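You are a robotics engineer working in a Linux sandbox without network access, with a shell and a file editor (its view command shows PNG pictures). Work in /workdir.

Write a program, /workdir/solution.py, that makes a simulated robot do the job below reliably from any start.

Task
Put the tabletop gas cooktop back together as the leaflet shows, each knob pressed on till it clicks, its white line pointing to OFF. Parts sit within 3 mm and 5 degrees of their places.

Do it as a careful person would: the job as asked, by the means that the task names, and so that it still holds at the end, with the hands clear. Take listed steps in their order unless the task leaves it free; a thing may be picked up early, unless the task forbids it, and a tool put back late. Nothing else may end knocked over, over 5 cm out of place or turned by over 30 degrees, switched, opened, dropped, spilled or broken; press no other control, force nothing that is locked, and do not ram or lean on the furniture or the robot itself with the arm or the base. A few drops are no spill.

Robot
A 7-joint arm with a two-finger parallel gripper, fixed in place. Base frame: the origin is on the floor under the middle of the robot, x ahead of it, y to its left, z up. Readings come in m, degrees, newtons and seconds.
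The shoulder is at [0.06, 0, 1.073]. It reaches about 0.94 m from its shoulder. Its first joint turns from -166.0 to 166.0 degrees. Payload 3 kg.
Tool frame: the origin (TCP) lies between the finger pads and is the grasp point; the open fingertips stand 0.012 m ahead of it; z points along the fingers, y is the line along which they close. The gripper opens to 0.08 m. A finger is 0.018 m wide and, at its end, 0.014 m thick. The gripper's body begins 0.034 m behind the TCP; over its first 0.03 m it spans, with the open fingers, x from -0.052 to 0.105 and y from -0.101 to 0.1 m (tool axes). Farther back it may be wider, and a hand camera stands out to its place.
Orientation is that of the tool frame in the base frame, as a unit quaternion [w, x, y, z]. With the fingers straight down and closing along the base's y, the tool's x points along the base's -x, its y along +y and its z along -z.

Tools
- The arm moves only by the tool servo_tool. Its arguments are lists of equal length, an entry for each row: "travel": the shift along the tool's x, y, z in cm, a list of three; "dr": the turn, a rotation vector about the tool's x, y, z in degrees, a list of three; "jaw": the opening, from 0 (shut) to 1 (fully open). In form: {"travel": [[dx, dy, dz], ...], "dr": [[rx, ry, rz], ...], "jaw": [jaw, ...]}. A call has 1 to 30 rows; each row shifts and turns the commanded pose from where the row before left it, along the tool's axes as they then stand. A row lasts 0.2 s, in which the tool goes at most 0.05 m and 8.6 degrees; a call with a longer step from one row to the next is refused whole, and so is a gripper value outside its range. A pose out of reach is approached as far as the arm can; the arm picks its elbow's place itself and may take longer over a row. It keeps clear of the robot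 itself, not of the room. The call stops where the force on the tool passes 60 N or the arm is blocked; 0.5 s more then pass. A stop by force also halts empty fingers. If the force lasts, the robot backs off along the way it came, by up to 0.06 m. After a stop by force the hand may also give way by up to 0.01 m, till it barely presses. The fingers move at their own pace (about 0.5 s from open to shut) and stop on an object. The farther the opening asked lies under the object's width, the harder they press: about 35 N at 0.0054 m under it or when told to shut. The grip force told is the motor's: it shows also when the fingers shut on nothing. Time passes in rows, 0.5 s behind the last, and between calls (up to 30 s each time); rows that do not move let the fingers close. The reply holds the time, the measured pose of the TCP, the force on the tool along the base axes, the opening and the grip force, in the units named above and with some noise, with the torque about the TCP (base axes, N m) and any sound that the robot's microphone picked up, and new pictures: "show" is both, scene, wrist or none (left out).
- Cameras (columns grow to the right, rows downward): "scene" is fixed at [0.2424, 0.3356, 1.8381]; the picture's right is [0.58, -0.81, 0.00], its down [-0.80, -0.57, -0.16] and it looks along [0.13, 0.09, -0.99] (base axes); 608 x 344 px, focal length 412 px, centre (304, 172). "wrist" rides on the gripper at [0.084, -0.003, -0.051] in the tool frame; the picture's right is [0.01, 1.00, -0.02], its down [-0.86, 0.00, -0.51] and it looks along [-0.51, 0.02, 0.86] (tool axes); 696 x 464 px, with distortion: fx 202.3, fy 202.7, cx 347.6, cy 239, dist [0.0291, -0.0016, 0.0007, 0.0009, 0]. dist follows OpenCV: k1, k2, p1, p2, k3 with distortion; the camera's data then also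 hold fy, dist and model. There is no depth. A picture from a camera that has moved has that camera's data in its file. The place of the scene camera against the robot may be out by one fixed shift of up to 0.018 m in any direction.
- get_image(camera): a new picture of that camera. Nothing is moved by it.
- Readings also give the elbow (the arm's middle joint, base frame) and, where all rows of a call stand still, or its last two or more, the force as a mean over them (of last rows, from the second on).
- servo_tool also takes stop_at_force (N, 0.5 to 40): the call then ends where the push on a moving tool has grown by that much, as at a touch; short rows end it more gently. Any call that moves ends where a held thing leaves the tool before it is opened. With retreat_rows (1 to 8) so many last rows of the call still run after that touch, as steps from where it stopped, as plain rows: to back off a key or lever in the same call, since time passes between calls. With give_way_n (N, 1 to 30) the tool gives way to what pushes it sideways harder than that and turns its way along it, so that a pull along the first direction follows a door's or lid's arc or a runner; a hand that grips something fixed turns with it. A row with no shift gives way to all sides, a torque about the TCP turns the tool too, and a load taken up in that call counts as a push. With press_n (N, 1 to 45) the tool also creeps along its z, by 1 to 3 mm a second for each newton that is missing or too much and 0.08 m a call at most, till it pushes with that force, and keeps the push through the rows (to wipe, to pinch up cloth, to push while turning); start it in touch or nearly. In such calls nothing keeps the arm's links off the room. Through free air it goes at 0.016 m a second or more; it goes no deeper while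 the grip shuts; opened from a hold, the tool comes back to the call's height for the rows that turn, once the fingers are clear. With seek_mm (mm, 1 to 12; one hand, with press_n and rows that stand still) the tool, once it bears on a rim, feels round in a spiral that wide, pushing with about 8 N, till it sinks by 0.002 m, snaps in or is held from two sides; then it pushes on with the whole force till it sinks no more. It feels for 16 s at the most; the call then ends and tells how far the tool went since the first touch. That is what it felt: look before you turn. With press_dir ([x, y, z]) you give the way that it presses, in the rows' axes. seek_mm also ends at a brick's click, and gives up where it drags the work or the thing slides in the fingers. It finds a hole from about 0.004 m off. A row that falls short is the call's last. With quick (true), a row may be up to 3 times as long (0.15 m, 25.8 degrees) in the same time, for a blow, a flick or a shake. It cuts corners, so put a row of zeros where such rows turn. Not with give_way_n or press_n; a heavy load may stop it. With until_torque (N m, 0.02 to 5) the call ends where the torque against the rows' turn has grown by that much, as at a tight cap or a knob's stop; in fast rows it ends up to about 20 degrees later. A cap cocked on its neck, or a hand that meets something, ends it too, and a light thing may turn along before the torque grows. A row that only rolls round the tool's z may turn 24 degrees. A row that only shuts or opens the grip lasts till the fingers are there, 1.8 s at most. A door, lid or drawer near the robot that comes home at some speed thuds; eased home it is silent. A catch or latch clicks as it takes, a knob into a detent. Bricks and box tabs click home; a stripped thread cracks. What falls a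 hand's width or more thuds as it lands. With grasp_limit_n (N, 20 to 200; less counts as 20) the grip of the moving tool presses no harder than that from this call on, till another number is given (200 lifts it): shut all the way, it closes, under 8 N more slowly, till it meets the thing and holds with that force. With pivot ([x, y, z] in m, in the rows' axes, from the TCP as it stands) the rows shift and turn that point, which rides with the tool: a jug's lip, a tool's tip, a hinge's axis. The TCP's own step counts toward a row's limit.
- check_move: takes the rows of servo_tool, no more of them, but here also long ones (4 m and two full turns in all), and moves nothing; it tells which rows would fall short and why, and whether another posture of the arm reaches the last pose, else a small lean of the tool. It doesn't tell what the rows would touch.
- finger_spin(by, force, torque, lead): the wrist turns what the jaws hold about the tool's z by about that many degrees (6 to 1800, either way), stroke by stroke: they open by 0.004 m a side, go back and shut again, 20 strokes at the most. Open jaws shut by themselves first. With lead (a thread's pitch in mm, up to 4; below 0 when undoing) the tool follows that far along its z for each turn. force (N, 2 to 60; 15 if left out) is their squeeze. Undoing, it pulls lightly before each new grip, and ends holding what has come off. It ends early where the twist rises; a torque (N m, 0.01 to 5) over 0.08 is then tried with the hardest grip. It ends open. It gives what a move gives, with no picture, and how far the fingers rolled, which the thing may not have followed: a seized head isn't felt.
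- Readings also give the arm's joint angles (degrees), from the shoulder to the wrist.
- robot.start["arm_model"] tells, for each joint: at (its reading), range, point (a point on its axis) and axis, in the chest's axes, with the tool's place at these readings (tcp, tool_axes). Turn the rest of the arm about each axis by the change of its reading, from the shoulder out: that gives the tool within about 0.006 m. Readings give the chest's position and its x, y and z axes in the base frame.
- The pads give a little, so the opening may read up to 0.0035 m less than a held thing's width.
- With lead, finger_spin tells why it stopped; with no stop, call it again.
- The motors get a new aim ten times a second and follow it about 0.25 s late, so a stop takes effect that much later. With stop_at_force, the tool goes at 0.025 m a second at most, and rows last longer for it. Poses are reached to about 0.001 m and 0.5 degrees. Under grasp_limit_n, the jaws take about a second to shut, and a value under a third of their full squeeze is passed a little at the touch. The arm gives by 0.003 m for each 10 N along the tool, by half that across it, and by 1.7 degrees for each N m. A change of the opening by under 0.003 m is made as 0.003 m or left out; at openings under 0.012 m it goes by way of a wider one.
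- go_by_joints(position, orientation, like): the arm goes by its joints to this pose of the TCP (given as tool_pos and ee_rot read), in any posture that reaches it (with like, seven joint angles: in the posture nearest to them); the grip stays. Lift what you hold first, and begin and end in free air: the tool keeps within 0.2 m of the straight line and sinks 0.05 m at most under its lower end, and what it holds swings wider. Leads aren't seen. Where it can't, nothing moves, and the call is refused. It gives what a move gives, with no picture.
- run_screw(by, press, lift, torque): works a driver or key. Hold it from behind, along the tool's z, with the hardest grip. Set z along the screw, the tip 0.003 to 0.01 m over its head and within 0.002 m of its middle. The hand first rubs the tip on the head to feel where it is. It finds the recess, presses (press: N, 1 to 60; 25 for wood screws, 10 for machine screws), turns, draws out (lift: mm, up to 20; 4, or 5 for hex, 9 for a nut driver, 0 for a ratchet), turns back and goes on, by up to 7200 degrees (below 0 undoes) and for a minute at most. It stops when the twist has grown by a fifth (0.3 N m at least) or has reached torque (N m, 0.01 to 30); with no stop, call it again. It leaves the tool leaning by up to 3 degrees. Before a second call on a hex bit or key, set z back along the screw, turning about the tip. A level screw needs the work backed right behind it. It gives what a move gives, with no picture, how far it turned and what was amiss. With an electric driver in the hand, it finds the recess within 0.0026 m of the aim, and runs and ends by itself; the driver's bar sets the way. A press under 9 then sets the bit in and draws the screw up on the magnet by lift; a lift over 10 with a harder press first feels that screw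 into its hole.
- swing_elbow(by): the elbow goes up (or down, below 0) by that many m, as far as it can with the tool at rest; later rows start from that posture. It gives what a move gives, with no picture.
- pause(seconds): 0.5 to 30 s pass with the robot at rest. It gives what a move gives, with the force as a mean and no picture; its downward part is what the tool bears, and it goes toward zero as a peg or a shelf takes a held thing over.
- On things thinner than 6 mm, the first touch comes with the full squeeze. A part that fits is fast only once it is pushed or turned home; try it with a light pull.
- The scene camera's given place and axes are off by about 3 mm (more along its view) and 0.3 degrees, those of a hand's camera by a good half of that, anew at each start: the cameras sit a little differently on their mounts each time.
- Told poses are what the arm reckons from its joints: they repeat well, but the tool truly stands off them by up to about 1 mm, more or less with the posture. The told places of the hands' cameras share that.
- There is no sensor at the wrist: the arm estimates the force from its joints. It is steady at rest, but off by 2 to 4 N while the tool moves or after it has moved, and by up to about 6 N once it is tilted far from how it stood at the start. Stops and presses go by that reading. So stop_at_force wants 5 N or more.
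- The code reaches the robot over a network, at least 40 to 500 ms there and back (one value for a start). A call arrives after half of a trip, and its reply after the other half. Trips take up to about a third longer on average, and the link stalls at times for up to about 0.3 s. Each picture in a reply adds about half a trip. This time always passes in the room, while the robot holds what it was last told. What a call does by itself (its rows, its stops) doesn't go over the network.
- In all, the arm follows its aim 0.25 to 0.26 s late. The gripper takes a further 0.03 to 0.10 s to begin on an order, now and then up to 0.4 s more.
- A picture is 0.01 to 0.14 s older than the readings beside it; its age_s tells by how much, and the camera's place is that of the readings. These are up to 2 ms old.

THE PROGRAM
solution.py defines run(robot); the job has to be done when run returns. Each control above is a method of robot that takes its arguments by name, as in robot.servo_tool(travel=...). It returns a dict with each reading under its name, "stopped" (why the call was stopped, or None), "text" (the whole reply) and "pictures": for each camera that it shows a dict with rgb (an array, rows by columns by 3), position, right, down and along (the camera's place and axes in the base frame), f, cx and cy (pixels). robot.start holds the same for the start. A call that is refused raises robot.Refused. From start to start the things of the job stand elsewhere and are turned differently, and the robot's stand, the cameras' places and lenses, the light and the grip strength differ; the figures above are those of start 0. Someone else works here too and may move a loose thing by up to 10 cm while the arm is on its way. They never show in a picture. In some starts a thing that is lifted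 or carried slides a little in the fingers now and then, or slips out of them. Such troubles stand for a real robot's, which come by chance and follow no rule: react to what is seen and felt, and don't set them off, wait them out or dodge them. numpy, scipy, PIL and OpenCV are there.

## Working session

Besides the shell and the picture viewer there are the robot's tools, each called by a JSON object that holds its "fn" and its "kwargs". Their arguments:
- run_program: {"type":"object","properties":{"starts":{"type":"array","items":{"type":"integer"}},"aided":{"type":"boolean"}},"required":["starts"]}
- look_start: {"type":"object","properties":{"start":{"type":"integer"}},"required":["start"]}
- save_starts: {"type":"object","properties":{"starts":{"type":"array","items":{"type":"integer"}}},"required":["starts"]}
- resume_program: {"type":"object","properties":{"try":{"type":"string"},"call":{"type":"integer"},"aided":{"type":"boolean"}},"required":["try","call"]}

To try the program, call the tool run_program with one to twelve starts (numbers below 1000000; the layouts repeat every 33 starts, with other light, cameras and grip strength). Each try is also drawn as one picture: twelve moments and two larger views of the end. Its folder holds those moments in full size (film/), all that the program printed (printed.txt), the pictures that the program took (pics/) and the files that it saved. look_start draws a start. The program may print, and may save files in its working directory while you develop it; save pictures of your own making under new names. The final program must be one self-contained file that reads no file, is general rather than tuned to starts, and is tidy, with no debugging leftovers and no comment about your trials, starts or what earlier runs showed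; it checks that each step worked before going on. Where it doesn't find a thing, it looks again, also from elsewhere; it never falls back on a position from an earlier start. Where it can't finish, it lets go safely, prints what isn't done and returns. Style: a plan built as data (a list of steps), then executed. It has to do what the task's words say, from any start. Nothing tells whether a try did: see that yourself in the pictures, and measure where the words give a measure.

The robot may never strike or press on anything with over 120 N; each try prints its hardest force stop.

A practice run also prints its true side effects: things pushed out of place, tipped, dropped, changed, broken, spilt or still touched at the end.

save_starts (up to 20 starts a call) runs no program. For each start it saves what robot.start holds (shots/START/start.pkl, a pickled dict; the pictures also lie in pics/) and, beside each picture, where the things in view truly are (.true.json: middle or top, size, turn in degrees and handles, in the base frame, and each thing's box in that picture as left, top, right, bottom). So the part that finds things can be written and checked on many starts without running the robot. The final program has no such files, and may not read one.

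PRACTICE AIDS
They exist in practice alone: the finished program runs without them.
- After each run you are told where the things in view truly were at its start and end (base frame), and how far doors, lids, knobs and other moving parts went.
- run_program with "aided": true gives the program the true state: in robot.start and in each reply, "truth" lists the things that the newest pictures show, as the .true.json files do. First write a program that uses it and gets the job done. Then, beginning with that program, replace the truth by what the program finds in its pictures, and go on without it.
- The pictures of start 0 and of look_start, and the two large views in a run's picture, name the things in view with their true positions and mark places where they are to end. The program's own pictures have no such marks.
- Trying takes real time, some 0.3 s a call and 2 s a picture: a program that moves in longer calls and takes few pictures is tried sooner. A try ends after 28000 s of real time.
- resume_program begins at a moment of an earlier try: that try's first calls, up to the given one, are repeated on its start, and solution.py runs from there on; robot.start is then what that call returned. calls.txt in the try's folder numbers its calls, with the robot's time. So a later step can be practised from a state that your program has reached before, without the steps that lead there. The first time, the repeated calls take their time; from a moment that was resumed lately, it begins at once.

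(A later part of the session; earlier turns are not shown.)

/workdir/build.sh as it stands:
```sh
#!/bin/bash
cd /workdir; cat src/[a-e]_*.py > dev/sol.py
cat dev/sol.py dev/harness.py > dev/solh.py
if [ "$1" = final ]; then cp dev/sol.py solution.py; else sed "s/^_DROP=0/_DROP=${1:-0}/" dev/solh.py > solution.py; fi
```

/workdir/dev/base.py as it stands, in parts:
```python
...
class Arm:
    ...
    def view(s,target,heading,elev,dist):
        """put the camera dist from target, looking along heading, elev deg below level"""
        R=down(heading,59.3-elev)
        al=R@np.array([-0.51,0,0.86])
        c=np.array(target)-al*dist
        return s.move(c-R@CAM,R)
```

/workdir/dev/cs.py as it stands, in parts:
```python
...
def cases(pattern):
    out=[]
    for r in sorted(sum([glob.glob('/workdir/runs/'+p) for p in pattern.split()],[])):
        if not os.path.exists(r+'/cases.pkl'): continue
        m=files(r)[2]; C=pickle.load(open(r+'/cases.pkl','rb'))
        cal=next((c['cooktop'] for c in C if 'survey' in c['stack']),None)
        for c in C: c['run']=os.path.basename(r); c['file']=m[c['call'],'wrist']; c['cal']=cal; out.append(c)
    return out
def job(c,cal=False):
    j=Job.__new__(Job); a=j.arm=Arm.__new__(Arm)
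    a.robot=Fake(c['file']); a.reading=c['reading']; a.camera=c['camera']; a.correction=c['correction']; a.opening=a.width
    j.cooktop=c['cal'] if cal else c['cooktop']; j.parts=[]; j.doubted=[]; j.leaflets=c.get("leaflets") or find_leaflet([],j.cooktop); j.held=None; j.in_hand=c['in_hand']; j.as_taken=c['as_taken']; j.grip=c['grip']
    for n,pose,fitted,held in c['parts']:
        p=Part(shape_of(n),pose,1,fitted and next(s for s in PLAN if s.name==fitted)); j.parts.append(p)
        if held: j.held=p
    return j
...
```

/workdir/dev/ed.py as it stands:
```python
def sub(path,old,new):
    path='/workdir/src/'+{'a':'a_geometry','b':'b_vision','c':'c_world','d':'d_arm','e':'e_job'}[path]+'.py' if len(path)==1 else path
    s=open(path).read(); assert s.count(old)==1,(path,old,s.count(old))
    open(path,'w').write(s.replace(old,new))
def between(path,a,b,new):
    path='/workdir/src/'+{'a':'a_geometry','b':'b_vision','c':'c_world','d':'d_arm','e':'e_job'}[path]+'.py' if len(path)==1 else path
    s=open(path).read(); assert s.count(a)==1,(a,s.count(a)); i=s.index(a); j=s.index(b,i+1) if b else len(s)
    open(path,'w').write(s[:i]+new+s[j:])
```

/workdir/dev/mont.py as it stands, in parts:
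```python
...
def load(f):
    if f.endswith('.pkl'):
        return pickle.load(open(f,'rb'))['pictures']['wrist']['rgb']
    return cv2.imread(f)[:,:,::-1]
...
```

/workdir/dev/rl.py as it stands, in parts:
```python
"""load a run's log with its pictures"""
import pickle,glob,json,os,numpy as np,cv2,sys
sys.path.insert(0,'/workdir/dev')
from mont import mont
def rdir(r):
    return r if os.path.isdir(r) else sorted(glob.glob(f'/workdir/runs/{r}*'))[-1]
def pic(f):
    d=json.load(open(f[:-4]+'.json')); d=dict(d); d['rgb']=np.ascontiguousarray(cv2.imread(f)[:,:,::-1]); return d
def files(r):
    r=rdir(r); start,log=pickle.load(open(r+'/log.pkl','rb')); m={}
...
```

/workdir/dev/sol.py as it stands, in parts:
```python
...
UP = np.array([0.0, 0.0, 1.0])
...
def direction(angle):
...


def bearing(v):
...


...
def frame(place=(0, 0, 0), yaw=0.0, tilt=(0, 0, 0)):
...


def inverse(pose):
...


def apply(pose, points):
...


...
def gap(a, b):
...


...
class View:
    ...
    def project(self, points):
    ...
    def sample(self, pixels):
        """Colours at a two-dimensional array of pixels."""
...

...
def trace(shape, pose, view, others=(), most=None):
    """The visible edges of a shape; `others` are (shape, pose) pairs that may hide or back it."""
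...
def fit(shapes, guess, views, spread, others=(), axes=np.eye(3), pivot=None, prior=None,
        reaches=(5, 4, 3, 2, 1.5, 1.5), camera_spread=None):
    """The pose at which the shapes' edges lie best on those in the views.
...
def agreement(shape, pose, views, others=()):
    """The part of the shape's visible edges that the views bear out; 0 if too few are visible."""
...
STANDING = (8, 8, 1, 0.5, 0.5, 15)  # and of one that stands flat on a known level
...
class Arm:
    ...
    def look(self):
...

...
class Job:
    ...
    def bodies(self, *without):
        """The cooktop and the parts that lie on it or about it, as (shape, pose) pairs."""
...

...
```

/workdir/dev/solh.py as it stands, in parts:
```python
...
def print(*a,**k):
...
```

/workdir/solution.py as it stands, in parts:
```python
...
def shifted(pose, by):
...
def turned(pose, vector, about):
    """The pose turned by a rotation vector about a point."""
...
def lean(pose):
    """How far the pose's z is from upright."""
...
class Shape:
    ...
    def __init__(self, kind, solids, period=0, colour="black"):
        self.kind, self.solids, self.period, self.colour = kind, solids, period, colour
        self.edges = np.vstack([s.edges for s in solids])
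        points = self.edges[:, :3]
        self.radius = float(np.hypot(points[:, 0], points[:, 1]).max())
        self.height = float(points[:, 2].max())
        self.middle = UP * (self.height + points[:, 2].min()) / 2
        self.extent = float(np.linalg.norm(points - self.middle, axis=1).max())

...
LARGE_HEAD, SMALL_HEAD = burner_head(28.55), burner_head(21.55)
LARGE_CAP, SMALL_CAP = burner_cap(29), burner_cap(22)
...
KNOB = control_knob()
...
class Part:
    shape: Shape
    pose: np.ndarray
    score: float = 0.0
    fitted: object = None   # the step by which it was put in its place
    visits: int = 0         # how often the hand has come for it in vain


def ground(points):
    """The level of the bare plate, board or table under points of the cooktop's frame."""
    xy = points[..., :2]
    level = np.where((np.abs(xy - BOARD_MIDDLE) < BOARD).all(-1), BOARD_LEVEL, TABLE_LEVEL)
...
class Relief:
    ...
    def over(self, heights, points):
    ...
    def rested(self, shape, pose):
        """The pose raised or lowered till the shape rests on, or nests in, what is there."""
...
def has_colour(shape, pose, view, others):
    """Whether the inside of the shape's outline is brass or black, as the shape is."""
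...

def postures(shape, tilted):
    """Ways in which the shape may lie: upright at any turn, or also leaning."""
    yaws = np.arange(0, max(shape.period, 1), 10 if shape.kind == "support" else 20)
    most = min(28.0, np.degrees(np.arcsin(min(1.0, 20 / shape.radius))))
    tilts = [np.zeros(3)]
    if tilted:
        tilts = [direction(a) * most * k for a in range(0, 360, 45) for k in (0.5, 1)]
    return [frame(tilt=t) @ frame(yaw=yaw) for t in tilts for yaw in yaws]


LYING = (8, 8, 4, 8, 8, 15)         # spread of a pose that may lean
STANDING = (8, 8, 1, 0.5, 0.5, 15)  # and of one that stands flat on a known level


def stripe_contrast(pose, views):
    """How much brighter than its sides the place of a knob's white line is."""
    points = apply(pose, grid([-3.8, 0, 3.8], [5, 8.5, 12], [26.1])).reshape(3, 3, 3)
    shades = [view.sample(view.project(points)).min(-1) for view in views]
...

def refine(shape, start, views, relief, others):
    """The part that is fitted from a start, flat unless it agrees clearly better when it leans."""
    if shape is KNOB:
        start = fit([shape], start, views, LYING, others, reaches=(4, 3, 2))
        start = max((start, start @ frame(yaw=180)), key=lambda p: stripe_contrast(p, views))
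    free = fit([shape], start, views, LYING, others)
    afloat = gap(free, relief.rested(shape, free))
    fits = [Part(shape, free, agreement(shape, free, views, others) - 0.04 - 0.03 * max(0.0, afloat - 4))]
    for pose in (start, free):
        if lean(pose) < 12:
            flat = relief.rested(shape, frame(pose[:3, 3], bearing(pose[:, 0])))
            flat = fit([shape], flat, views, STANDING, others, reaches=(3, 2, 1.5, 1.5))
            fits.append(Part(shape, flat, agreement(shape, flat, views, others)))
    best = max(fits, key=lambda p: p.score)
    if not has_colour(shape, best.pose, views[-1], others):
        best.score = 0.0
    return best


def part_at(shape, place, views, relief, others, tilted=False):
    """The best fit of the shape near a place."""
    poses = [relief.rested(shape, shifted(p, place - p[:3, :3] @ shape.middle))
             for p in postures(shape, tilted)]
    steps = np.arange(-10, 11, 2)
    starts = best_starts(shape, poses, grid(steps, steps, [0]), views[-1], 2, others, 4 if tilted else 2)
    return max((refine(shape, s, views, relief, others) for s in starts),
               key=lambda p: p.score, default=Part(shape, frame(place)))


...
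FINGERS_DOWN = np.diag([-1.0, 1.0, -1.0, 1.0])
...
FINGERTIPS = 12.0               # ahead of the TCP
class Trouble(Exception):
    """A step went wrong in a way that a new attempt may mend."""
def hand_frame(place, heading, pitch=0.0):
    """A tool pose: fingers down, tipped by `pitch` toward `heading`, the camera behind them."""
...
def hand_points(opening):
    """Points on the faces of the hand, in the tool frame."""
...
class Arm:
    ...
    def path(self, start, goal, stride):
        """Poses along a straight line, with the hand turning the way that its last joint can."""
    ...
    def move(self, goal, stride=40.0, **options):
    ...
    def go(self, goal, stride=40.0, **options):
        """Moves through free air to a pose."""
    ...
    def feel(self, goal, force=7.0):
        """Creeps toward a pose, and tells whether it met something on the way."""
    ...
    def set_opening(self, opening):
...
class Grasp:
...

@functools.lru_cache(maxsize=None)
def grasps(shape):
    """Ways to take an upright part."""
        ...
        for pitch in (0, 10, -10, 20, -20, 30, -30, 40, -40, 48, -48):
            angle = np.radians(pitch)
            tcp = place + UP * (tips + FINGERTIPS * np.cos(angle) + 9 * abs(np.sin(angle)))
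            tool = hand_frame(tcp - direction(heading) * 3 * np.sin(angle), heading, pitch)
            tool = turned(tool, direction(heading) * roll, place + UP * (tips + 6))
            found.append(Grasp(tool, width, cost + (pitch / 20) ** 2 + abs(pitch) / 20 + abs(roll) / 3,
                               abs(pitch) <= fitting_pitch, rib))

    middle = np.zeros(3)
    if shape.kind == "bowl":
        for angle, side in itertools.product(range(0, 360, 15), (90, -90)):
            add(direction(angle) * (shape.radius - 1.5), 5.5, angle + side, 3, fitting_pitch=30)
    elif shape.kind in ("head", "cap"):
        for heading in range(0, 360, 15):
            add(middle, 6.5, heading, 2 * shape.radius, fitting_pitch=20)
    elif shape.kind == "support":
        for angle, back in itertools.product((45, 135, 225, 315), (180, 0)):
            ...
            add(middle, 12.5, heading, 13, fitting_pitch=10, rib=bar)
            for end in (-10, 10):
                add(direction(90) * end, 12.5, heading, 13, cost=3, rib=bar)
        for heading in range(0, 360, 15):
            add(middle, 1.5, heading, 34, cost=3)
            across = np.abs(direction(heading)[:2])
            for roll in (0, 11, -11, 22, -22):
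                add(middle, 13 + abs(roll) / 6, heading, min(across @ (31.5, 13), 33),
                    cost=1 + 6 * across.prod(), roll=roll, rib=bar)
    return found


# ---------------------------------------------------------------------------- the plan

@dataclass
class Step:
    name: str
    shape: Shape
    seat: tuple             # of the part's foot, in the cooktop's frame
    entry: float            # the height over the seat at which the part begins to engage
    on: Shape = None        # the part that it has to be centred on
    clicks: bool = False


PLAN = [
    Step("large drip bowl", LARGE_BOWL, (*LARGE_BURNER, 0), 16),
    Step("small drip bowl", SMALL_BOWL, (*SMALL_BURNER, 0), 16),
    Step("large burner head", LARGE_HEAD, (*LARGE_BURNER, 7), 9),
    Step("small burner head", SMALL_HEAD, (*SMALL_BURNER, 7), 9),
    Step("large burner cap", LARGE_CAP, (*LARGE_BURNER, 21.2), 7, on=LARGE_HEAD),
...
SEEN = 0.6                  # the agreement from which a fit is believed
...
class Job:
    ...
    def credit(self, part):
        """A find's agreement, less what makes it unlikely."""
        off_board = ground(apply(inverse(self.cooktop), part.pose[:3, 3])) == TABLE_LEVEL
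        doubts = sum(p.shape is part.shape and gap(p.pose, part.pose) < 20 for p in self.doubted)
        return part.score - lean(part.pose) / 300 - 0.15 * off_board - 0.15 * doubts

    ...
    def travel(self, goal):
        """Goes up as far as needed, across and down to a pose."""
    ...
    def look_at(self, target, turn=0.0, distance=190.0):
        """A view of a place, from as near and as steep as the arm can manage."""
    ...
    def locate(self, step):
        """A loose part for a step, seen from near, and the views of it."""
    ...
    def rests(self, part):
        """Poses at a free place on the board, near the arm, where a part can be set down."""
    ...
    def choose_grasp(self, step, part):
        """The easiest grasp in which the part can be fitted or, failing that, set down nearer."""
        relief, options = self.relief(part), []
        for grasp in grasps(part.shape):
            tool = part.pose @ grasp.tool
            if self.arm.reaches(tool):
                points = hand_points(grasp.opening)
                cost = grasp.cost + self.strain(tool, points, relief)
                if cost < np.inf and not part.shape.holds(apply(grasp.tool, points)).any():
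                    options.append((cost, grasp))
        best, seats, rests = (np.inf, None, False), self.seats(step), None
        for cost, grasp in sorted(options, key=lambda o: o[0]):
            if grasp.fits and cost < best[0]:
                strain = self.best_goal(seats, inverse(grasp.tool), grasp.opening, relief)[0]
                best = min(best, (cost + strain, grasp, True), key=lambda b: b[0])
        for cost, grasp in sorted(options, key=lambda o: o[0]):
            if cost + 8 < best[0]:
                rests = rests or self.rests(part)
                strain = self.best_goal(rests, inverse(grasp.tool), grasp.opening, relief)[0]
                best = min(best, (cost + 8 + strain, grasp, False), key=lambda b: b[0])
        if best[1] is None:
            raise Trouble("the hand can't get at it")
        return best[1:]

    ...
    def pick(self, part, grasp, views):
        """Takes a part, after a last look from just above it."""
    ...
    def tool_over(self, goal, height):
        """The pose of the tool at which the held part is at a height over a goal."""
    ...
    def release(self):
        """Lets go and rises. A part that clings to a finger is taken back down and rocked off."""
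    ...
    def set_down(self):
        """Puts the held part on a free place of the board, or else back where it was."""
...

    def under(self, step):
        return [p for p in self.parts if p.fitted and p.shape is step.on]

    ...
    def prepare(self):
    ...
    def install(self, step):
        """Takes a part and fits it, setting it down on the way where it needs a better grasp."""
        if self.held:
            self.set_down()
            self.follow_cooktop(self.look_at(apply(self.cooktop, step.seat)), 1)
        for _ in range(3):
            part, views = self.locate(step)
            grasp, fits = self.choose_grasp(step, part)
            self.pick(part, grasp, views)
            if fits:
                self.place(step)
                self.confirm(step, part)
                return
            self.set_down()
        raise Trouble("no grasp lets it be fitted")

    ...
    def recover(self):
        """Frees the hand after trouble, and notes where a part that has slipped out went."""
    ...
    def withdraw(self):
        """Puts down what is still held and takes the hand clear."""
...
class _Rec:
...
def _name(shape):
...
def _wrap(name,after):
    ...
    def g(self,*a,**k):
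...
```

```bash
cd /workdir && cp -r src dev/src_v3 && cat > dev/t11.py <<'E'
from cs import *
from multiprocessing import Pool
def foot(shape,pose,view):
    toward=bearing(apply(inverse(pose),view.eye)); r=shape.radius-8.5
    pts=apply(pose,[[direction(toward+a)*rad+UP*z for a in range(-50,51,4)] for rad,z in ((r-3.5,0),(r,2.9),(r+4.5,5.8))])
    top,wall,brim=view.sample(view.project(pts)).mean((1,2))
    return top,wall,brim
def one(c):
    out=[]
    if not ({'locate','pick','confirm'}&set(c['stack'][:3])) or 'check_hold' in c['stack']: return out
    j=job(c); v=None
    for p in j.parts:
        if p.shape.kind=='cap' and p is not j.held:
            v=v or j.arm.look()
            d=gap(p.pose,v.camera)
            if d>215: continue
            others=j.bodies(p)
            if trace(p.shape,p.pose,v,others).share<0.8: continue
            up=fit([p.shape],p.pose,[v],STANDING,others)
            su=agreement(p.shape,up,[v],others)
            if su<0.5: continue
            fl=up@frame(UP*19.4,tilt=(180,0,0))
            fl=fit([p.shape],fl,[v],STANDING,others)
            t,w,b=foot(p.shape,fl,v)
            out.append((c['run'],c['call'],c['stack'][:2][-1],p.shape.radius,round(d),round(su,2),round(agreement(p.shape,fl,[v],others),2),round(t,1),round(w,1),round(b,1),round((min(t,b)-w)/(min(t,b)+8),2)))
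    return out
if __name__=='__main__':
    R=sum(Pool(8).map(one,cases('018* 019* 020* 021*')),[])
    R.sort(key=lambda r:-r[-1])
    print(len(R))
    for r in R[:22]: print(*r)
    print(np.percentile([r[-1] for r in R],[1,25,50,75,95]))
    print(np.percentile([r[-4] for r in R],[0,1,5,25,50,75,95]))
E
nproc; cd dev && time python t11.py
```

```text
2
317
019_start35 193 locate 29.000000000000004 177 0.99 0.99 24.6 11.6 21.0 0.32
019_start35 389 confirm 29.000000000000004 193 0.79 0.79 20.0 4.4 9.6 0.29
019_start35 277 confirm 29.000000000000004 194 0.81 0.81 20.5 6.0 10.0 0.22
019_start35 196 install 29.000000000000004 133 1.0 0.93 16.9 5.3 8.8 0.21
019_start35 150 locate 29.000000000000004 179 1.0 1.0 29.4 13.0 17.4 0.17
019_start35 153 install 29.000000000000004 133 0.71 0.59 15.4 5.1 7.5 0.15
019_start35 136 install 29.000000000000004 134 0.98 0.91 22.9 16.2 18.7 0.09
019_start33 151 install 29.000000000000004 132 0.91 0.81 34.0 28.3 31.5 0.08
019_start38 125 locate 29.000000000000004 187 1.0 1.0 29.6 26.7 29.2 0.07
021_start19 132 install 29.000000000000004 137 1.0 0.9 26.7 24.1 29.0 0.07
019_start36 164 install 22.000000000000004 136 1.0 0.91 28.5 23.3 24.5 0.04
019_start38 108 locate 29.000000000000004 187 1.0 1.0 32.8 31.2 34.3 0.04
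021_start21 159 confirm 22.000000000000004 164 0.74 0.76 30.5 28.8 33.8 0.04
021_start22 118 install 29.000000000000004 125 1.0 0.89 20.0 14.9 15.8 0.04
018_start4 159 confirm 22.000000000000004 158 0.85 0.86 27.4 26.6 28.2 0.02
019_start35 220 install 22.000000000000004 133 0.81 0.73 31.5 26.2 26.9 0.02
019_start35 295 locate 22.000000000000004 207 0.8 0.8 27.6 25.0 25.8 0.02
019_start38 150 install 29.000000000000004 133 1.0 0.9 24.1 19.8 20.3 0.02
021_start49 157 confirm 29.000000000000004 172 0.93 0.92 29.7 29.1 34.1 0.02
018_start1 191 confirm 29.000000000000004 192 0.84 0.84 29.8 29.5 30.3 0.01
018_start1 318 confirm 29.000000000000004 190 0.84 0.83 29.0 28.1 28.5 0.01
018_start39 164 install 22.000000000000004 137 1.0 0.9 25.3 14.5 14.8 0.01
[-0.59 -0.26 -0.13 -0.05  0.02]
[ 8.9  16.92 20.   27.4  35.3  46.   64.1 ]
real	0m12.378s
user	0m21.192s
sys	0m2.838s
```

```bash
cd /workdir && python - <<'E'
import sys; sys.path.insert(0,'dev')
from ed import *
sub('a','''        self.radius = float(np.hypot(points[:, 0], points[:, 1]).max())
        self.height = float(points[:, 2].max())
''','''        radii = np.hypot(points[:, 0], points[:, 1])
        self.radius, self.height = float(radii.max()), float(points[:, 2].max())
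        self.hub = UP * points[radii > self.radius - 0.5, 2].mean()     # the middle of its widest rim
''')
sub('c','''    visits: int = 0         # how often the hand has come for it in vain
''','''    visits: int = 0         # how often the hand has come for it in vain

    @property
    def overturned(self):
        return lean(self.pose) > 60
''')
between('c','def postures(','LYING =','''def postures(shape, tilted):
    """Ways in which the shape may lie: upright at any turn, or else leaning or fallen over."""
    yaws = np.arange(0, max(shape.period, 1), 10 if shape.kind == "support" else 20)
    if not tilted:
        return [frame(yaw=yaw) for yaw in yaws]
    most = min(28.0, np.degrees(np.arcsin(min(1.0, 20 / shape.radius))))
    tilts = [direction(a) * most * k for a in range(0, 360, 45) for k in (0.5, 1)]
    return ([frame(tilt=t) @ frame(yaw=yaw) for t in tilts for yaw in yaws]
            + [frame(yaw=yaw, tilt=t) for t in FALLS.get(shape.kind, ()) for yaw in yaws])


def flipped(shape, pose):
    return pose @ frame(2 * shape.hub, tilt=(180, 0, 0))


FALLS = {"head": [(180, 0, 0)], "knob": [(180, 0, 0), (93, 0, 0), (0, 124, 0)]}     # tilts of its other faces
''')
between('c','def refine(','def part_at(','''def foot_contrast(shape, pose, views):
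    """How much darker than the faces beside it the place of an upside-down cap's foot wall is."""
    found = []
    for view in views:
        facing = bearing(apply(inverse(pose), view.eye))
        points = [[direction(facing + a) * (shape.radius - inset) + UP * height for a in range(-50, 51, 4)]
                  for inset, height in ((12, 0), (8.5, 2.9), (4, 5.8))]
        sole, wall, brim = view.sample(view.project(apply(pose, points))).mean((1, 2)) + 8
        found.append(1 - wall / min(sole, brim))
    return float(np.mean(found))


def faced(shape, pose, views, others):
    """Of the poses that have the same outline, the one that the details in the views speak for."""
    if shape.kind in ("bowl", "support"):
        return pose
    pose = fit([shape], pose, views, LYING, others, reaches=(4, 3, 2))
    if shape.kind == "knob":
        return max((pose, pose @ frame(yaw=180)), key=lambda p: stripe_contrast(p, views))
    up, down = sorted((pose, fit([shape], flipped(shape, pose), views, LYING, others, reaches=(4, 3, 2))), key=lean)
    if shape.kind == "cap":
        return down if foot_contrast(shape, down, views) > 0.12 else up
    return down if agreement(shape, down, views, others) > agreement(shape, up, views, others) + 0.05 else up


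def refine(shape, start, views, relief, others):
    """The part that is fitted from a start, flat unless it agrees clearly better when it leans."""
    start = faced(shape, start, views, others)
    free = fit([shape], start, views, LYING, others)
    afloat = gap(free, relief.rested(shape, free))
    fits = [Part(shape, free, agreement(shape, free, views, others) - 0.04 - 0.03 * max(0.0, afloat - 4))]
    for pose in (start, free):
        if not 12 < lean(pose) < 168:
            flat = frame(pose[:3, 3], bearing(pose[:, 0]), (180 * (lean(pose) > 90), 0, 0))
            flat = fit([shape], relief.rested(shape, flat), views, STANDING, others, reaches=(3, 2, 1.5, 1.5))
            fits.append(Part(shape, flat, agreement(shape, flat, views, others)))
    best = max(fits, key=lambda p: p.score)
    if not has_colour(shape, best.pose, views[-1], others):
        best.score = 0.0
    return best


''')
between('e','@functools.lru_cache(maxsize=None)\ndef grasps','    middle = np.zeros(3)','''PITCHES = (0, 10, -10, 20, -20, 30, -30, 40, -40, 48, -48)


def pinch(tips, heading, pitch):
    """A tool pose at which the fingers' lowest corners close at the place `tips`."""
    sine, cosine = np.sin(np.radians(pitch)), np.cos(np.radians(pitch))
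    tcp = tips + UP * (FINGERTIPS * cosine + 9 * abs(sine)) - direction(heading) * 3 * sine
    return hand_frame(tcp, heading, pitch)


@functools.lru_cache(maxsize=None)
def grasps(shape):
    """Ways to take an upright part."""
    found = []

    def add(place, tips, heading, width, cost=0.0, fitting_pitch=-1, roll=0, rib=None):
        for pitch in PITCHES:
            tool = pinch(place + UP * tips, heading, pitch)
            tool = turned(tool, direction(heading) * roll, place + UP * (tips + 6))
            found.append(Grasp(tool, width, cost + (pitch / 20) ** 2 + abs(pitch) / 20 + abs(roll) / 3,
                               abs(pitch) <= fitting_pitch, rib))

''')
sub('e','''                    cost=1 + 6 * across.prod(), roll=roll, rib=bar)
    return found
''','''                    cost=1 + 6 * across.prod(), roll=roll, rib=bar)
    return found


def rim_grasps(part):
    """Ways to take an overturned part across its rim; the best let the hand turn it back farthest."""
    shape, found = part.shape, []
    base = frame(shape.hub, tilt=(180, 0, 0))
    if lean(part.pose) < 150:
        base = inverse(part.pose) @ frame(apply(part.pose, shape.hub), bearing(part.pose[:, 2]))
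    for heading, pitch in itertools.product(range(0, 360, 15), PITCHES):
        tool = base @ pinch(-UP * (8 if shape is KNOB else 4.3), heading, pitch)
        left = min(lean(hand_frame((0, 0, 0), 0, p) @ inverse(tool)) for p in (40, -48))
        found.append(Grasp(tool, 2 * shape.radius, left / 2 + 30 * abs(tool[2, 1]), False))
    return found
''')
sub('e',"part.score - lean(part.pose) / 300 - 0.15","part.score - min(lean(part.pose), 30) / 300 - 0.15")
sub('e',"        for grasp in grasps(part.shape):\n","        for grasp in rim_grasps(part) if part.overturned else grasps(part.shape):\n")
sub('e','''    def under(self, step):''','''    def turn_upright(self):
        """Stands the held part on its rim and draws it over that, so that it swings upright in the fingers."""
        arm, shape, relief, options = self.arm, self.held.shape, self.relief(), []
        for rest, pitch in itertools.product(self.rests(self.held), range(-48, 49, 4)):
            heading = bearing(rest[:, 0])
            stood = hand_frame((0, 0, 0), heading, pitch) @ self.in_hand
            half_way = direction(bearing(stood[:, 2])) * shape.radius / 2
            stood = relief.rested(shape, shifted(stood, rest[:3, 3] + half_way - apply(stood, shape.hub)))
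            upright, last = shifted(rest, -half_way), hand_frame((0, 0, 0), heading)
            last = shifted(last, apply(upright, shape.hub) - apply(last @ self.in_hand, shape.hub))
            last[2, 3] = max(last[2, 3] + 1, rest[2, 3] + FINGERTIPS + 2)
            strain = sum(self.strain(tool, hand_points(self.grip + 7), relief)
                         for tool in (self.tool_over(stood, 0), last))
            options.append((strain + lean(stood) / 3, stood, upright, last))
        strain, stood, upright, last = min(options, key=lambda o: o[0], default=[np.inf] * 4)
        if strain == np.inf:
            raise Trouble("there is no room to turn it upright")
        self.travel(self.tool_over(stood, 10))
        arm.feel(self.tool_over(stood, -5))
        arm.move(last, 3, stop_at_force=40)
        self.in_hand = inverse(arm.pose) @ upright
        self.release()

    def under(self, step):''')
sub('e','''                return
            self.set_down()
        raise Trouble("no grasp lets it be fitted")''','''                return
            if part.overturned:
                self.turn_upright()
            else:
                self.set_down()
        raise Trouble("no grasp lets it be fitted")''')
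E
cat > dev/flip.py <<'E'

# ---- flip test: turn parts over first, then do the steps for them
_wrap('turn_upright',lambda j,a,o,b:' '.join(f"{l[2]['contact_force']}" for l in _R.log[-6:-2]))
def _truth(shape): return [(t['tilt'],str(apply(inverse(_R.job.cooktop),np.array(t['centre'])*1000).round())) for t in _R.truth if t['name']==_name(shape)]
def _run(robot):
    job=Job(robot); job.prepare(); rng=np.random.default_rng()
    for shape in _SHAPES:
        step=next(s for s in PLAN if s.shape is shape)
        try:
            part,views=job.locate(step)
            if shape is KNOB:
                way=rng.choice([0,90]); allg=grasps(shape); G=globals()['grasps']
                sel=[Grasp(g.tool,g.width,0,False,g.rib) for g in allg if lean(g.tool@FINGERS_DOWN)>47 and g.tool[2,0]>0 and abs(g.tool[2,1])<0.01 and abs(g.tool[int(way/90),1])>0.99 and g.rib and abs(g.tool[1,3])<5]
                globals()['grasps']=lambda s:sel
                try: grasp,_=job.choose_grasp(step,part)
                finally: globals()['grasps']=G
                job.pick(part,grasp,views); rel=job.relief(); O=[]
                for rest,pitch in itertools.product(job.rests(part),range(20,49,4)):
                    st=hand_frame((0,0,0),bearing(rest[:,0]),pitch)@job.in_hand
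                    st=rel.rested(shape,shifted(st,rest[:3,3]-apply(st,shape.middle)))
                    O.append((job.strain(job.tool_over(st,6),hand_points(60),rel)-pitch/2,st))
                st=min(O,key=lambda o:o[0])[1]; job.travel(job.tool_over(st,6)); job.arm.set_opening(60); job.arm.go(shifted(job.arm.aim,UP*40)); job.held=None; part.pose=rel.rested(shape,frame(apply(st,shape.middle)))
            else:
                real=part.pose; part.pose=flipped(shape,real); grasp,_=job.choose_grasp(step,part)
                job.measure=lambda *a:True; job.check_hold=lambda:None
                try: job.pick(part,grasp,views); job.turn_upright()
                finally: del job.measure, job.check_hold
            job.look_at(part.pose[:3,3],-50); print('   !!FLIPPED',step.name,_truth(shape))
            for k in range(4):
                part,views=job.locate(step)
                print('   !!SEEN',step.name,round(lean(part.pose)),round(part.score,2),_truth(shape))
                if not part.overturned: break
                grasp,_=job.choose_grasp(step,part); job.pick(part,grasp,views); job.turn_upright()
        except Trouble as t:
            print(step.name,t); job.recover()
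            if job.held: job.set_down()
    job.withdraw()
_SHAPES=[LARGE_CAP,SMALL_CAP,LARGE_HEAD,SMALL_HEAD,KNOB]
def _final(): pass
E
./build.sh && cat dev/flip.py >> solution.py && python -c "import solution"
```

```text
(no output)
```

{"fn": "run_program", "kwargs": {"starts": [2], "aided": true}}

```text
start 2: the program ran to its end; ended at 135 s after 59 calls; force stops 0; side effects: none; picture: runs/022_start2/film.png
truly, at the start (base frame, m): large drip bowl middle [0.104, 0.612, 0.755], turned -31.0 degrees; large burner head middle [0.431, 0.384, 0.756], turned 21.0 degrees; large burner cap middle [0.165, 0.488, 0.753], turned -133.0 degrees; large pan support middle [0.186, 0.769, 0.772], turned -31.0 degrees; small drip bowl middle [0.634, 0.272, 0.755], turned 128.0 degrees; small burner head middle [0.35, 0.42, 0.756], turned 54.0 degrees; small burner cap middle [0.519, 0.336, 0.753], turned -89.0 degrees; small pan support middle [0.774, 0.449, 0.772], turned -7.0 degrees; cooktop knob middle [0.005, 0.693, 0.759], turned 174.0 degrees; cooktop knob middle [0.769, 0.277, 0.759], turned -73.0 degrees
truly, at the end (base frame, m): large drip bowl middle [0.104, 0.612, 0.755], turned -31.0 degrees; large burner head middle [0.431, 0.384, 0.756], turned 21.0 degrees; large burner cap middle [0.165, 0.488, 0.753], turned -133.0 degrees; large pan support middle [0.186, 0.769, 0.772], turned -31.0 degrees; small drip bowl middle [0.634, 0.272, 0.755], turned 128.0 degrees; small burner head middle [0.35, 0.42, 0.756], turned 54.0 degrees; small burner cap middle [0.519, 0.336, 0.753], turned -89.0 degrees; small pan support middle [0.774, 0.449, 0.772], turned -7.0 degrees; cooktop knob middle [0.272, 0.435, 0.758], turned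 -114.0 degrees; cooktop knob middle [0.769, 0.277, 0.759], turned -73.0 degrees; tabletop gas cooktop middle [0.446, 0.57, 0.779], turned -31.0 degrees; cooktop board middle [0.422, 0.53, 0.742], turned -31.0 degrees
END cpu 27 calls 59 t 134 fmax 4
```

```bash
cd /workdir && tail -n +15 runs/022_start2/trace.txt | cut -c1-190
```

```text
  [23 t=58 cpu=0.1] measure large burner cap True 0.99 at [-199.5 -209.8  -49.6] yaw 31 lean 0.1 ERR [ 0.1 -0.3  1. ] tilt 0.1/0
>> [23] large burner cap the hand can't get at it
  [26 t=67 cpu=0.1] measure small burner cap True 1.00 at [ 182.3 -159.4  -49.5] yaw 31 lean 0.1 ERR [ 0.  -0.1  1.1] tilt 0.0/0
>> [26] small burner cap the hand can't get at it
  [29 t=72 cpu=0.3] measure large burner head True 0.79 at [  82.2 -163.5  -49.9] yaw 31 lean 0.2 ERR [-0.1 -0.4  0.2] tilt 0.2/0
>> [29] large burner head the hand can't get at it
  [32 t=78 cpu=0.1] measure small burner head True 0.81 at [  -5.6 -173.1  -49.8] yaw 31 lean 0.1 ERR [0.6 0.2 0.2] tilt 0.1/0
>> [32] small burner head the hand can't get at it
  [35 t=85 cpu=0.1] measure cooktop knob True 0.95 at [-442.2 -115.8  -50.1] yaw -156 lean 0.1 ERR [-0.3 -0.4  0.2] tilt 0.1/0 dyaw -0.6
  [35 t=85 cpu=0.1] choose_grasp w=32 cost 0.0 fits=False at [ 2.2  0.  27.7] twist 79 tilt 48 slack 48
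  [38 t=92 cpu=0.1] measure cooktop knob True 0.92 at [-442.2 -115.6  -50.3] yaw -156 lean 0.1 ERR [-0.3 -0.2 -0. ] tilt 0.1/0 dyaw -0.5
  [43 t=99 cpu=0.0] check_hold w=31.0 score 0.87 d=[-0.9 -0.   0.4] r=[ 0.2 -0.5  0.1] ERR [-0.3  0.7 -0.9] tilt 0.4/0 dyaw 0.5 at [-443.1 -116.2  -26.2] yaw -156 lean 0.4
   !!FLIPPED left knob [(122, '[ -81. -200.  -38.]'), (0, '[427. -82. -37.]')]
  [53 t=118 cpu=1.0] measure cooktop knob False 0.92 at [ -80. -180.  -50.] yaw 31 lean 0.0 ERR [11.1 17.3  1.3] tilt 0.0/122 dyaw 114.0
  [55 t=125 cpu=0.0] measure cooktop knob True 0.96 at [ -81.8 -189.3  -31.6] yaw -87 lean 121.5 ERR [ 0.1 -0.1 -0.6] tilt 121.5/122 dyaw -3.3
  [57 t=128 cpu=0.1] measure cooktop knob True 0.95 at [ -81.7 -189.4  -31.5] yaw -83 lean 121.8 ERR [ 0.2 -0.3 -0.5] tilt 121.8/122 dyaw 0.1
   !!SEEN left knob 122 0.95 [(122, '[ -81. -200.  -38.]'), (0, '[427. -82. -37.]')]
>> [57] left knob the hand can't get at it
END cpu 27 calls 59 t 134 fmax 4
```

```bash
cd /workdir && python - <<'E'
import sys; sys.path.insert(0,'dev')
from ed import *
sub('e','''        best, seats, rests = (np.inf, None, False), self.seats(step), None
        for cost, grasp in sorted(options, key=lambda o: o[0]):
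            if grasp.fits''','''        options.sort(key=lambda o: o[0])
        if options and part.overturned:
            return options[0][1], False
        best, seats, rests = (np.inf, None, False), self.seats(step), None
        for cost, grasp in options:
            if grasp.fits''')
sub('e',"        for cost, grasp in sorted(options, key=lambda o: o[0]):\n            if cost + 8","        for cost, grasp in options:\n            if cost + 8")
sub('c',"(0, 124, 0)","(0, 122, 0)")
E
./build.sh && cat dev/flip.py >> solution.py && python -c "import solution"
```

```text
(no output)
```

{"fn": "run_program", "kwargs": {"starts": [2], "aided": true}}

```text
start 2: the program ran to its end; ended at 342 s after 153 calls; force stops 0; side effects: none; picture: runs/023_start2/film.png
truly, at the start (base frame, m): large drip bowl middle [0.104, 0.612, 0.755], turned -31.0 degrees; large burner head middle [0.431, 0.384, 0.756], turned 21.0 degrees; large burner cap middle [0.165, 0.488, 0.753], turned -133.0 degrees; large pan support middle [0.186, 0.769, 0.772], turned -31.0 degrees; small drip bowl middle [0.634, 0.272, 0.755], turned 128.0 degrees; small burner head middle [0.35, 0.42, 0.756], turned 54.0 degrees; small burner cap middle [0.519, 0.336, 0.753], turned -89.0 degrees; small pan support middle [0.774, 0.449, 0.772], turned -7.0 degrees; cooktop knob middle [0.005, 0.693, 0.759], turned 174.0 degrees; cooktop knob middle [0.769, 0.277, 0.759], turned -73.0 degrees
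truly, at the end (base frame, m): large drip bowl middle [0.104, 0.612, 0.755], turned -31.0 degrees; large burner head middle [0.421, 0.369, 0.756], turned -140.0 degrees; large burner cap middle [0.23, 0.481, 0.753], turned 75.0 degrees; large pan support middle [0.186, 0.769, 0.772], turned -31.0 degrees; small drip bowl middle [0.634, 0.272, 0.755], turned 128.0 degrees; small burner head middle [0.332, 0.421, 0.756], turned -109.0 degrees; small burner cap middle [0.492, 0.335, 0.753], turned 9.0 degrees; small pan support middle [0.774, 0.449, 0.772], turned -7.0 degrees; cooktop knob middle [0.159, 0.518, 0.759], turned 127.0 degrees; cooktop knob middle [0.769, 0.277, 0.759], turned -73.0 degrees; tabletop gas cooktop middle [0.446, 0.57, 0.779], turned -31.0 degrees; cooktop board middle [0.422, 0.53, 0.742], turned -31.0 degrees
END cpu 29 calls 153 t 342 fmax 24
```

```bash
cd /workdir && tail -n +15 runs/023_start2/trace.txt | cut -c1-170 | head -90
```

```text
  [23 t=56 cpu=0.1] measure large burner cap True 1.00 at [-199.3 -209.9  -49.5] yaw 31 lean 0.0 ERR [ 0.1 -0.4  1.4] tilt 0.0/0
  [23 t=56 cpu=0.1] choose_grasp w=58 cost 46.0 fits=False at [-1.9  1.1 -0.7] twist 132 tilt 48 slack 346
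  [35] release at [-140.  -184.5  -50. ] yaw 90 lean 0.0 F [3.7, 0.8, 14.4]
  [38 t=93 cpu=1.0] turn_upright [1.2, -1.4, 1.7] [1.8, -0.8, 2.7] [3.7, 0.8, 14.4] [0.5, -1.1, 1.3]
   !!FLIPPED large burner cap [(0, '[-140. -182.  -43.]')]
  [43 t=99 cpu=0.1] measure large burner cap True 1.00 at [-139.9 -182.8  -49.7] yaw 90 lean 0.1 ERR [ 0.1 -0.5  1.2] tilt 0.1/0
   !!SEEN large burner cap 0 1.0 [(0, '[-140. -182.  -43.]')]
  [45 t=102 cpu=0.1] measure small burner cap True 1.00 at [ 182.4 -159.3  -49.4] yaw 31 lean 0.1 ERR [-0.  -0.2  1.6] tilt 0.1/0
  [45 t=102 cpu=0.1] choose_grasp w=44 cost 46.0 fits=False at [-1.6  1.6 -0.7] twist 189 tilt 48 slack 298
  [57] release at [ 160. -191.  -50.] yaw 90 lean 0.0 F [3.8, 3.8, 23.2]
  [60 t=142 cpu=0.8] turn_upright [2.4, 0.7, 2.1] [2.2, 1.2, 3.5] [3.8, 3.8, 23.2] [1.5, -1.2, 0.5]
   !!FLIPPED small burner cap [(0, '[ 160. -174.  -43.]')]
  [65 t=150 cpu=0.1] measure small burner cap True 1.00 at [ 160.  -174.7  -49.5] yaw 90 lean 0.1 ERR [-0.2 -1.   1.4] tilt 0.1/0
   !!SEEN small burner cap 0 1.0 [(0, '[ 160. -174.  -43.]')]
  [67 t=153 cpu=0.1] measure large burner head True 0.81 at [  82.7 -163.4  -49.9] yaw 31 lean 0.1 ERR [ 0.2 -0.7  0.5] tilt 0.1/0
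  [67 t=153 cpu=0.1] choose_grasp w=57 cost 46.0 fits=False at [-1.6  1.6  3.7] twist 179 tilt 48 slack 327
  [79] release at [  80.  -194.3  -50. ] yaw 90 lean 0.0 F [3.7, 3.5, 22.0]
  [82 t=192 cpu=0.8] turn_upright [1.8, -1.0, 1.7] [1.1, 0.5, 4.4] [3.7, 3.5, 22.0] [1.9, -0.7, 0.2]
   !!FLIPPED large burner head [(0, '[  81. -181.  -40.]')]
  [87 t=199 cpu=0.1] measure large burner head True 0.83 at [  81.2 -181.4  -49.9] yaw 90 lean 0.2 ERR [-0.4 -0.4  0.5] tilt 0.2/0
   !!SEEN large burner head 0 0.83 [(0, '[  81. -181.  -40.]')]
  [89 t=201 cpu=0.3] measure small burner head True 0.79 at [  -5.4 -173.   -50.2] yaw 31 lean 0.1 ERR [0.5 0.1 0.2] tilt 0.1/0
  [89 t=201 cpu=0.1] choose_grasp w=43 cost 46.0 fits=False at [-1.6  1.6  3.7] twist 170 tilt 48 slack 348
  [101] release at [ -20.  -190.8  -50. ] yaw 90 lean 0.0 F [5.0, 2.8, 12.1]
  [104 t=240 cpu=0.8] turn_upright [1.4, 0.9, 2.1] [3.8, 1.3, 2.6] [5.0, 2.8, 12.1] [0.7, 0.2, 1.7]
   !!FLIPPED small burner head [(0, '[ -22. -182.  -40.]')]
  [109 t=246 cpu=0.1] measure small burner head True 0.82 at [ -21.5 -181.7  -50. ] yaw 90 lean 0.1 ERR [ 0.3 -0.2  0.4] tilt 0.1/0
   !!SEEN small burner head 0 0.82 [(0, '[ -22. -182.  -40.]')]
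  [111 t=250 cpu=0.1] measure cooktop knob True 0.96 at [-441.8 -115.1  -49.7] yaw -156 lean 0.2 ERR [0.4 0.2 1. ] tilt 0.2/0 dyaw -0.7
  [111 t=250 cpu=0.1] choose_grasp w=13 cost 0.0 fits=False at [ 0.   2.2 27.7] twist 169 tilt 48 slack 189
  [115 t=261 cpu=0.1] measure cooktop knob True 0.87 at [-441.7 -115.5  -49.1] yaw -157 lean 0.2 ERR [ 0.2 -0.2  1.5] tilt 0.2/0 dyaw -1.6
  [120 t=268 cpu=0.0] check_hold w=12.2 score 0.88 d=[0.2 0.1 0.2] r=[-0.2 -0.5  0. ] ERR [ 0.6 -0.3  1.5] tilt 0.7/0 dyaw 0.1 at [-442.  -116.   -24.1] yaw -157 lean 0.7
   !!FLIPPED left knob [(85, '[-402.  -48.  -33.]'), (0, '[427. -82. -37.]')]
  [131 t=295 cpu=1.0] measure cooktop knob True 0.62 at [-390.5  -40.4  -34.7] yaw -63 lean 84.8 ERR [ 0.4  0.6 -0.2] tilt 84.8/85 dyaw -0.2
  [133 t=299 cpu=1.1] measure cooktop knob True 0.78 at [-390.3  -40.4  -34.3] yaw -64 lean 85.5 ERR [0.6 0.6 0.1] tilt 85.5/85 dyaw -0.5
   !!SEEN left knob 85 0.78 [(85, '[-402.  -48.  -33.]'), (0, '[427. -82. -37.]')]
  [133 t=299 cpu=0.1] choose_grasp w=35 cost 1.3 fits=False at [-2.5  6.   3. ] twist 89 tilt 48 slack 40
  [136 t=306 cpu=1.2] measure cooktop knob True 0.64 at [-390.4  -40.5  -34.5] yaw -63 lean 85.0 ERR [0.4 0.5 0. ] tilt 85.0/85 dyaw -0.3
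  [141 t=315 cpu=0.0] check_hold w=31.7 score 0.86 d=[ 0.8  0.1 -0.4] r=[-0.5  0.2 -0.2] ERR [-0.3  0.2  0.8] tilt 85.3/86 dyaw -0.4 at [-390.   -40.7   -8.7] yaw -64 lea
  [146] release at [-220.1 -188.6  -50. ] yaw 90 lean 0.0 F [2.6, 2.4, 2.2]
  [149 t=334 cpu=0.9] turn_upright [0.7, -2.1, 1.9] [1.1, -2.4, 2.2] [2.6, 2.4, 2.2] [1.0, 0.2, 1.8]
  [152 t=338 cpu=0.2] measure cooktop knob True 0.94 at [-219.6 -187.4  -49.8] yaw 158 lean 0.1 ERR [ 0.2 -0.7  0.8] tilt 0.1/0 dyaw 0.1
   !!SEEN left knob 0 0.94 [(0, '[-220. -187.  -37.]'), (0, '[427. -82. -37.]')]
END cpu 29 calls 153 t 342 fmax 24
```

```bash
cd /workdir && cat > dev/tt.py <<'E'
import sys; sys.path.insert(0,'/workdir/dev')
from cs import *
r=rdir(sys.argv[1]); start,log=pickle.load(open(r+'/log.pkl','rb')); ct=cases(os.path.basename(r))[-1]['cooktop']
for i in range(int(sys.argv[3]),int(sys.argv[4])+1):
    n,kw,o=log[i-1]
    if 'tool_pos' not in o: continue
    w,x,y,z=o['ee_rot']; P=frame(np.array(o['tool_pos'])*1000); P[:3,:3]=Rotation.from_quat([x,y,z,w]).as_matrix(); L=inverse(ct)@P
    print(i,len(kw.get('jaw',[])),L[:3,3].round(1),'tilt',round(lean(L@FINGERS_DOWN)),'F',o['contact_force'],'w',o['width'],o['stopped'] and o['stopped'][:20],[(t['tilt'],str(apply(inverse(ct),np.array(t['centre'])*1000).round())) for t in o.get('truth') or [] if sys.argv[2] in t['name']])
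E
python dev/tt.py 023_start2 'large burner cap' 26 38;  python dev/tt.py 023_start2 'small burner head' 96 103
```

```text
27 1 [-201.1 -211.7   -7.2] tilt 48 F [0.9, 0.9, 1.4] w 0.0709 None [(0, '[-200. -210.  -43.]')]
28 8 [-201.2 -211.3  -29.5] tilt 48 F [0.9, 0.0, 4.5] w 0.0709 None [(0, '[-200. -210.  -43.]')]
29 1 [-201.3 -211.4  -29.4] tilt 48 F [1.0, 0.1, 4.6] w 0.0569 None [(0, '[-200. -209.  -43.]')]
30 4 [-201.  -211.4   -4.2] tilt 48 F [0.5, 1.0, -0.8] w 0.0569 None [(0, '[-200. -210.  -17.]')]
31 3 [-200.9 -212.1   58.4] tilt 48 F [0.7, 1.6, 0.1] w 0.0569 None [(0, '[-200. -210.   45.]')]
32 21 [-139.4 -165.3   58.1] tilt 36 F [2.2, 1.6, 0.6] w 0.0569 None [(84, '[-140. -152.   54.]')]
33 5 [-139.9 -165.5   -7.6] tilt 36 F [1.2, -1.4, 1.7] w 0.0569 None [(84, '[-140. -152.  -12.]')]
34 10 [-140.4 -165.9  -17.6] tilt 36 F [1.8, -0.8, 2.7] w 0.0569 stopped in row 10: t [(84, '[-141. -152.  -21.]')]
35 10 [-139.8 -188.8  -24.2] tilt 0 F [3.7, 0.8, 14.4] w 0.0565 None [(23, '[-140. -181.  -36.]')]
36 1 [-139.9 -188.8  -24.3] tilt 0 F [0.5, -1.1, 1.3] w 0.0637 None [(0, '[-140. -182.  -43.]')]
37 4 [-138.7 -190.5    3.9] tilt 0 F [1.5, 0.5, 1.4] w 0.0637 None [(0, '[-140. -182.  -43.]')]
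38 1 [-138.7 -190.6    4. ] tilt 0 F [1.4, 0.3, 1.5] w 0.0 None [(0, '[-140. -182.  -43.]')]
96 4 [  -6.3 -175.4    0. ] tilt 48 F [1.5, 1.0, 0.5] w 0.0425 None [(0, '[  -6. -173.  -16.]')]
97 2 [  -6.2 -175.6   57.9] tilt 48 F [1.2, 0.7, -0.8] w 0.0425 None [(0, '[  -6. -173.   42.]')]
98 23 [ -20.6 -179.8   58. ] tilt 32 F [0.8, 0.8, 0.9] w 0.0425 None [(80, '[ -20. -165.   53.]')]
99 5 [ -20.3 -180.6  -13.6] tilt 32 F [1.4, 0.9, 2.1] w 0.0425 None [(80, '[ -20. -165.  -19.]')]
100 11 [ -20.4 -179.9  -23.6] tilt 32 F [3.8, 1.3, 2.6] w 0.0425 stopped in row 11: t [(80, '[ -20. -165.  -29.]')]
101 7 [ -20.9 -197.4  -21.1] tilt 0 F [5.0, 2.8, 12.1] w 0.0425 None [(48, '[ -21. -187.  -34.]')]
102 1 [ -21.1 -197.7  -21.2] tilt 0 F [0.7, 0.2, 1.7] w 0.0497 None [(0, '[ -22. -182.  -40.]')]
103 4 [ -20.  -197.8    9.1] tilt 0 F [0.7, 0.3, -0.1] w 0.0497 None [(0, '[ -22. -182.  -40.]')]
```

```bash
cd /workdir && python - <<'E'
import json,glob,numpy as np
for d in sorted(glob.glob('shots/*'),key=lambda s:int(s.split('/')[1]))[:22]:
    T={}
    for f in glob.glob(d+'/**/*.true.json',recursive=True):
        J=json.load(open(f)); J=J['things'] if isinstance(J,dict) else J
        for t in J: T[t['name']]=t
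    if 'cooktop board' in T and 'tabletop gas cooktop' in T:
        b,c=T['cooktop board'],T['tabletop gas cooktop']; a=np.radians(c['yaw']); v=(np.array(b['centre'])-c['centre'])*1000
        print(d,round(v[0]*np.cos(a)+v[1]*np.sin(a),1),round(-v[0]*np.sin(a)+v[1]*np.cos(a),1),round(b['yaw']-c['yaw'],1),b.get('size'),c.get('size'))
print(list(T), b)
E
```

```text
shots/3 -0.5 -46.1 0.0 [0.9, 0.35, 0.008] [0.42, 0.248, 0.066]
shots/7 0.1 -46.4 0.0 [0.9, 0.35, 0.008] [0.42, 0.248, 0.066]
shots/8 0.5 -46.0 0.0 [0.9, 0.35, 0.008] [0.42, 0.248, 0.066]
shots/11 0.2 -45.9 0.0 [0.9, 0.35, 0.008] [0.42, 0.248, 0.066]
shots/33 0.3 -46.0 0.0 [0.9, 0.35, 0.008] [0.42, 0.248, 0.066]
shots/35 0.0 -46.6 0.0 [0.9, 0.35, 0.008] [0.42, 0.248, 0.066]
shots/36 -0.5 -46.1 0.0 [0.9, 0.35, 0.008] [0.42, 0.248, 0.066]
shots/39 0.5 -46.0 0.0 [0.9, 0.35, 0.008] [0.42, 0.248, 0.066]
shots/40 0.1 -46.4 0.0 [0.9, 0.35, 0.008] [0.42, 0.248, 0.066]
shots/41 0.5 -46.0 0.0 [0.9, 0.35, 0.008] [0.42, 0.248, 0.066]
['large drip bowl', 'large burner head', 'large burner cap', 'large pan support', 'small drip bowl', 'small burner head', 'small burner cap', 'small pan support', 'cooktop knob'] {'name': 'cooktop board', 'centre': [0.509, 0.556, 0.754], 'size': [0.9, 0.35, 0.008], 'yaw': -43.0, 'tilt': 0, 'foot_top_z': [0.75, 0.758], 'box': [119, 47, 412, 310]}
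```

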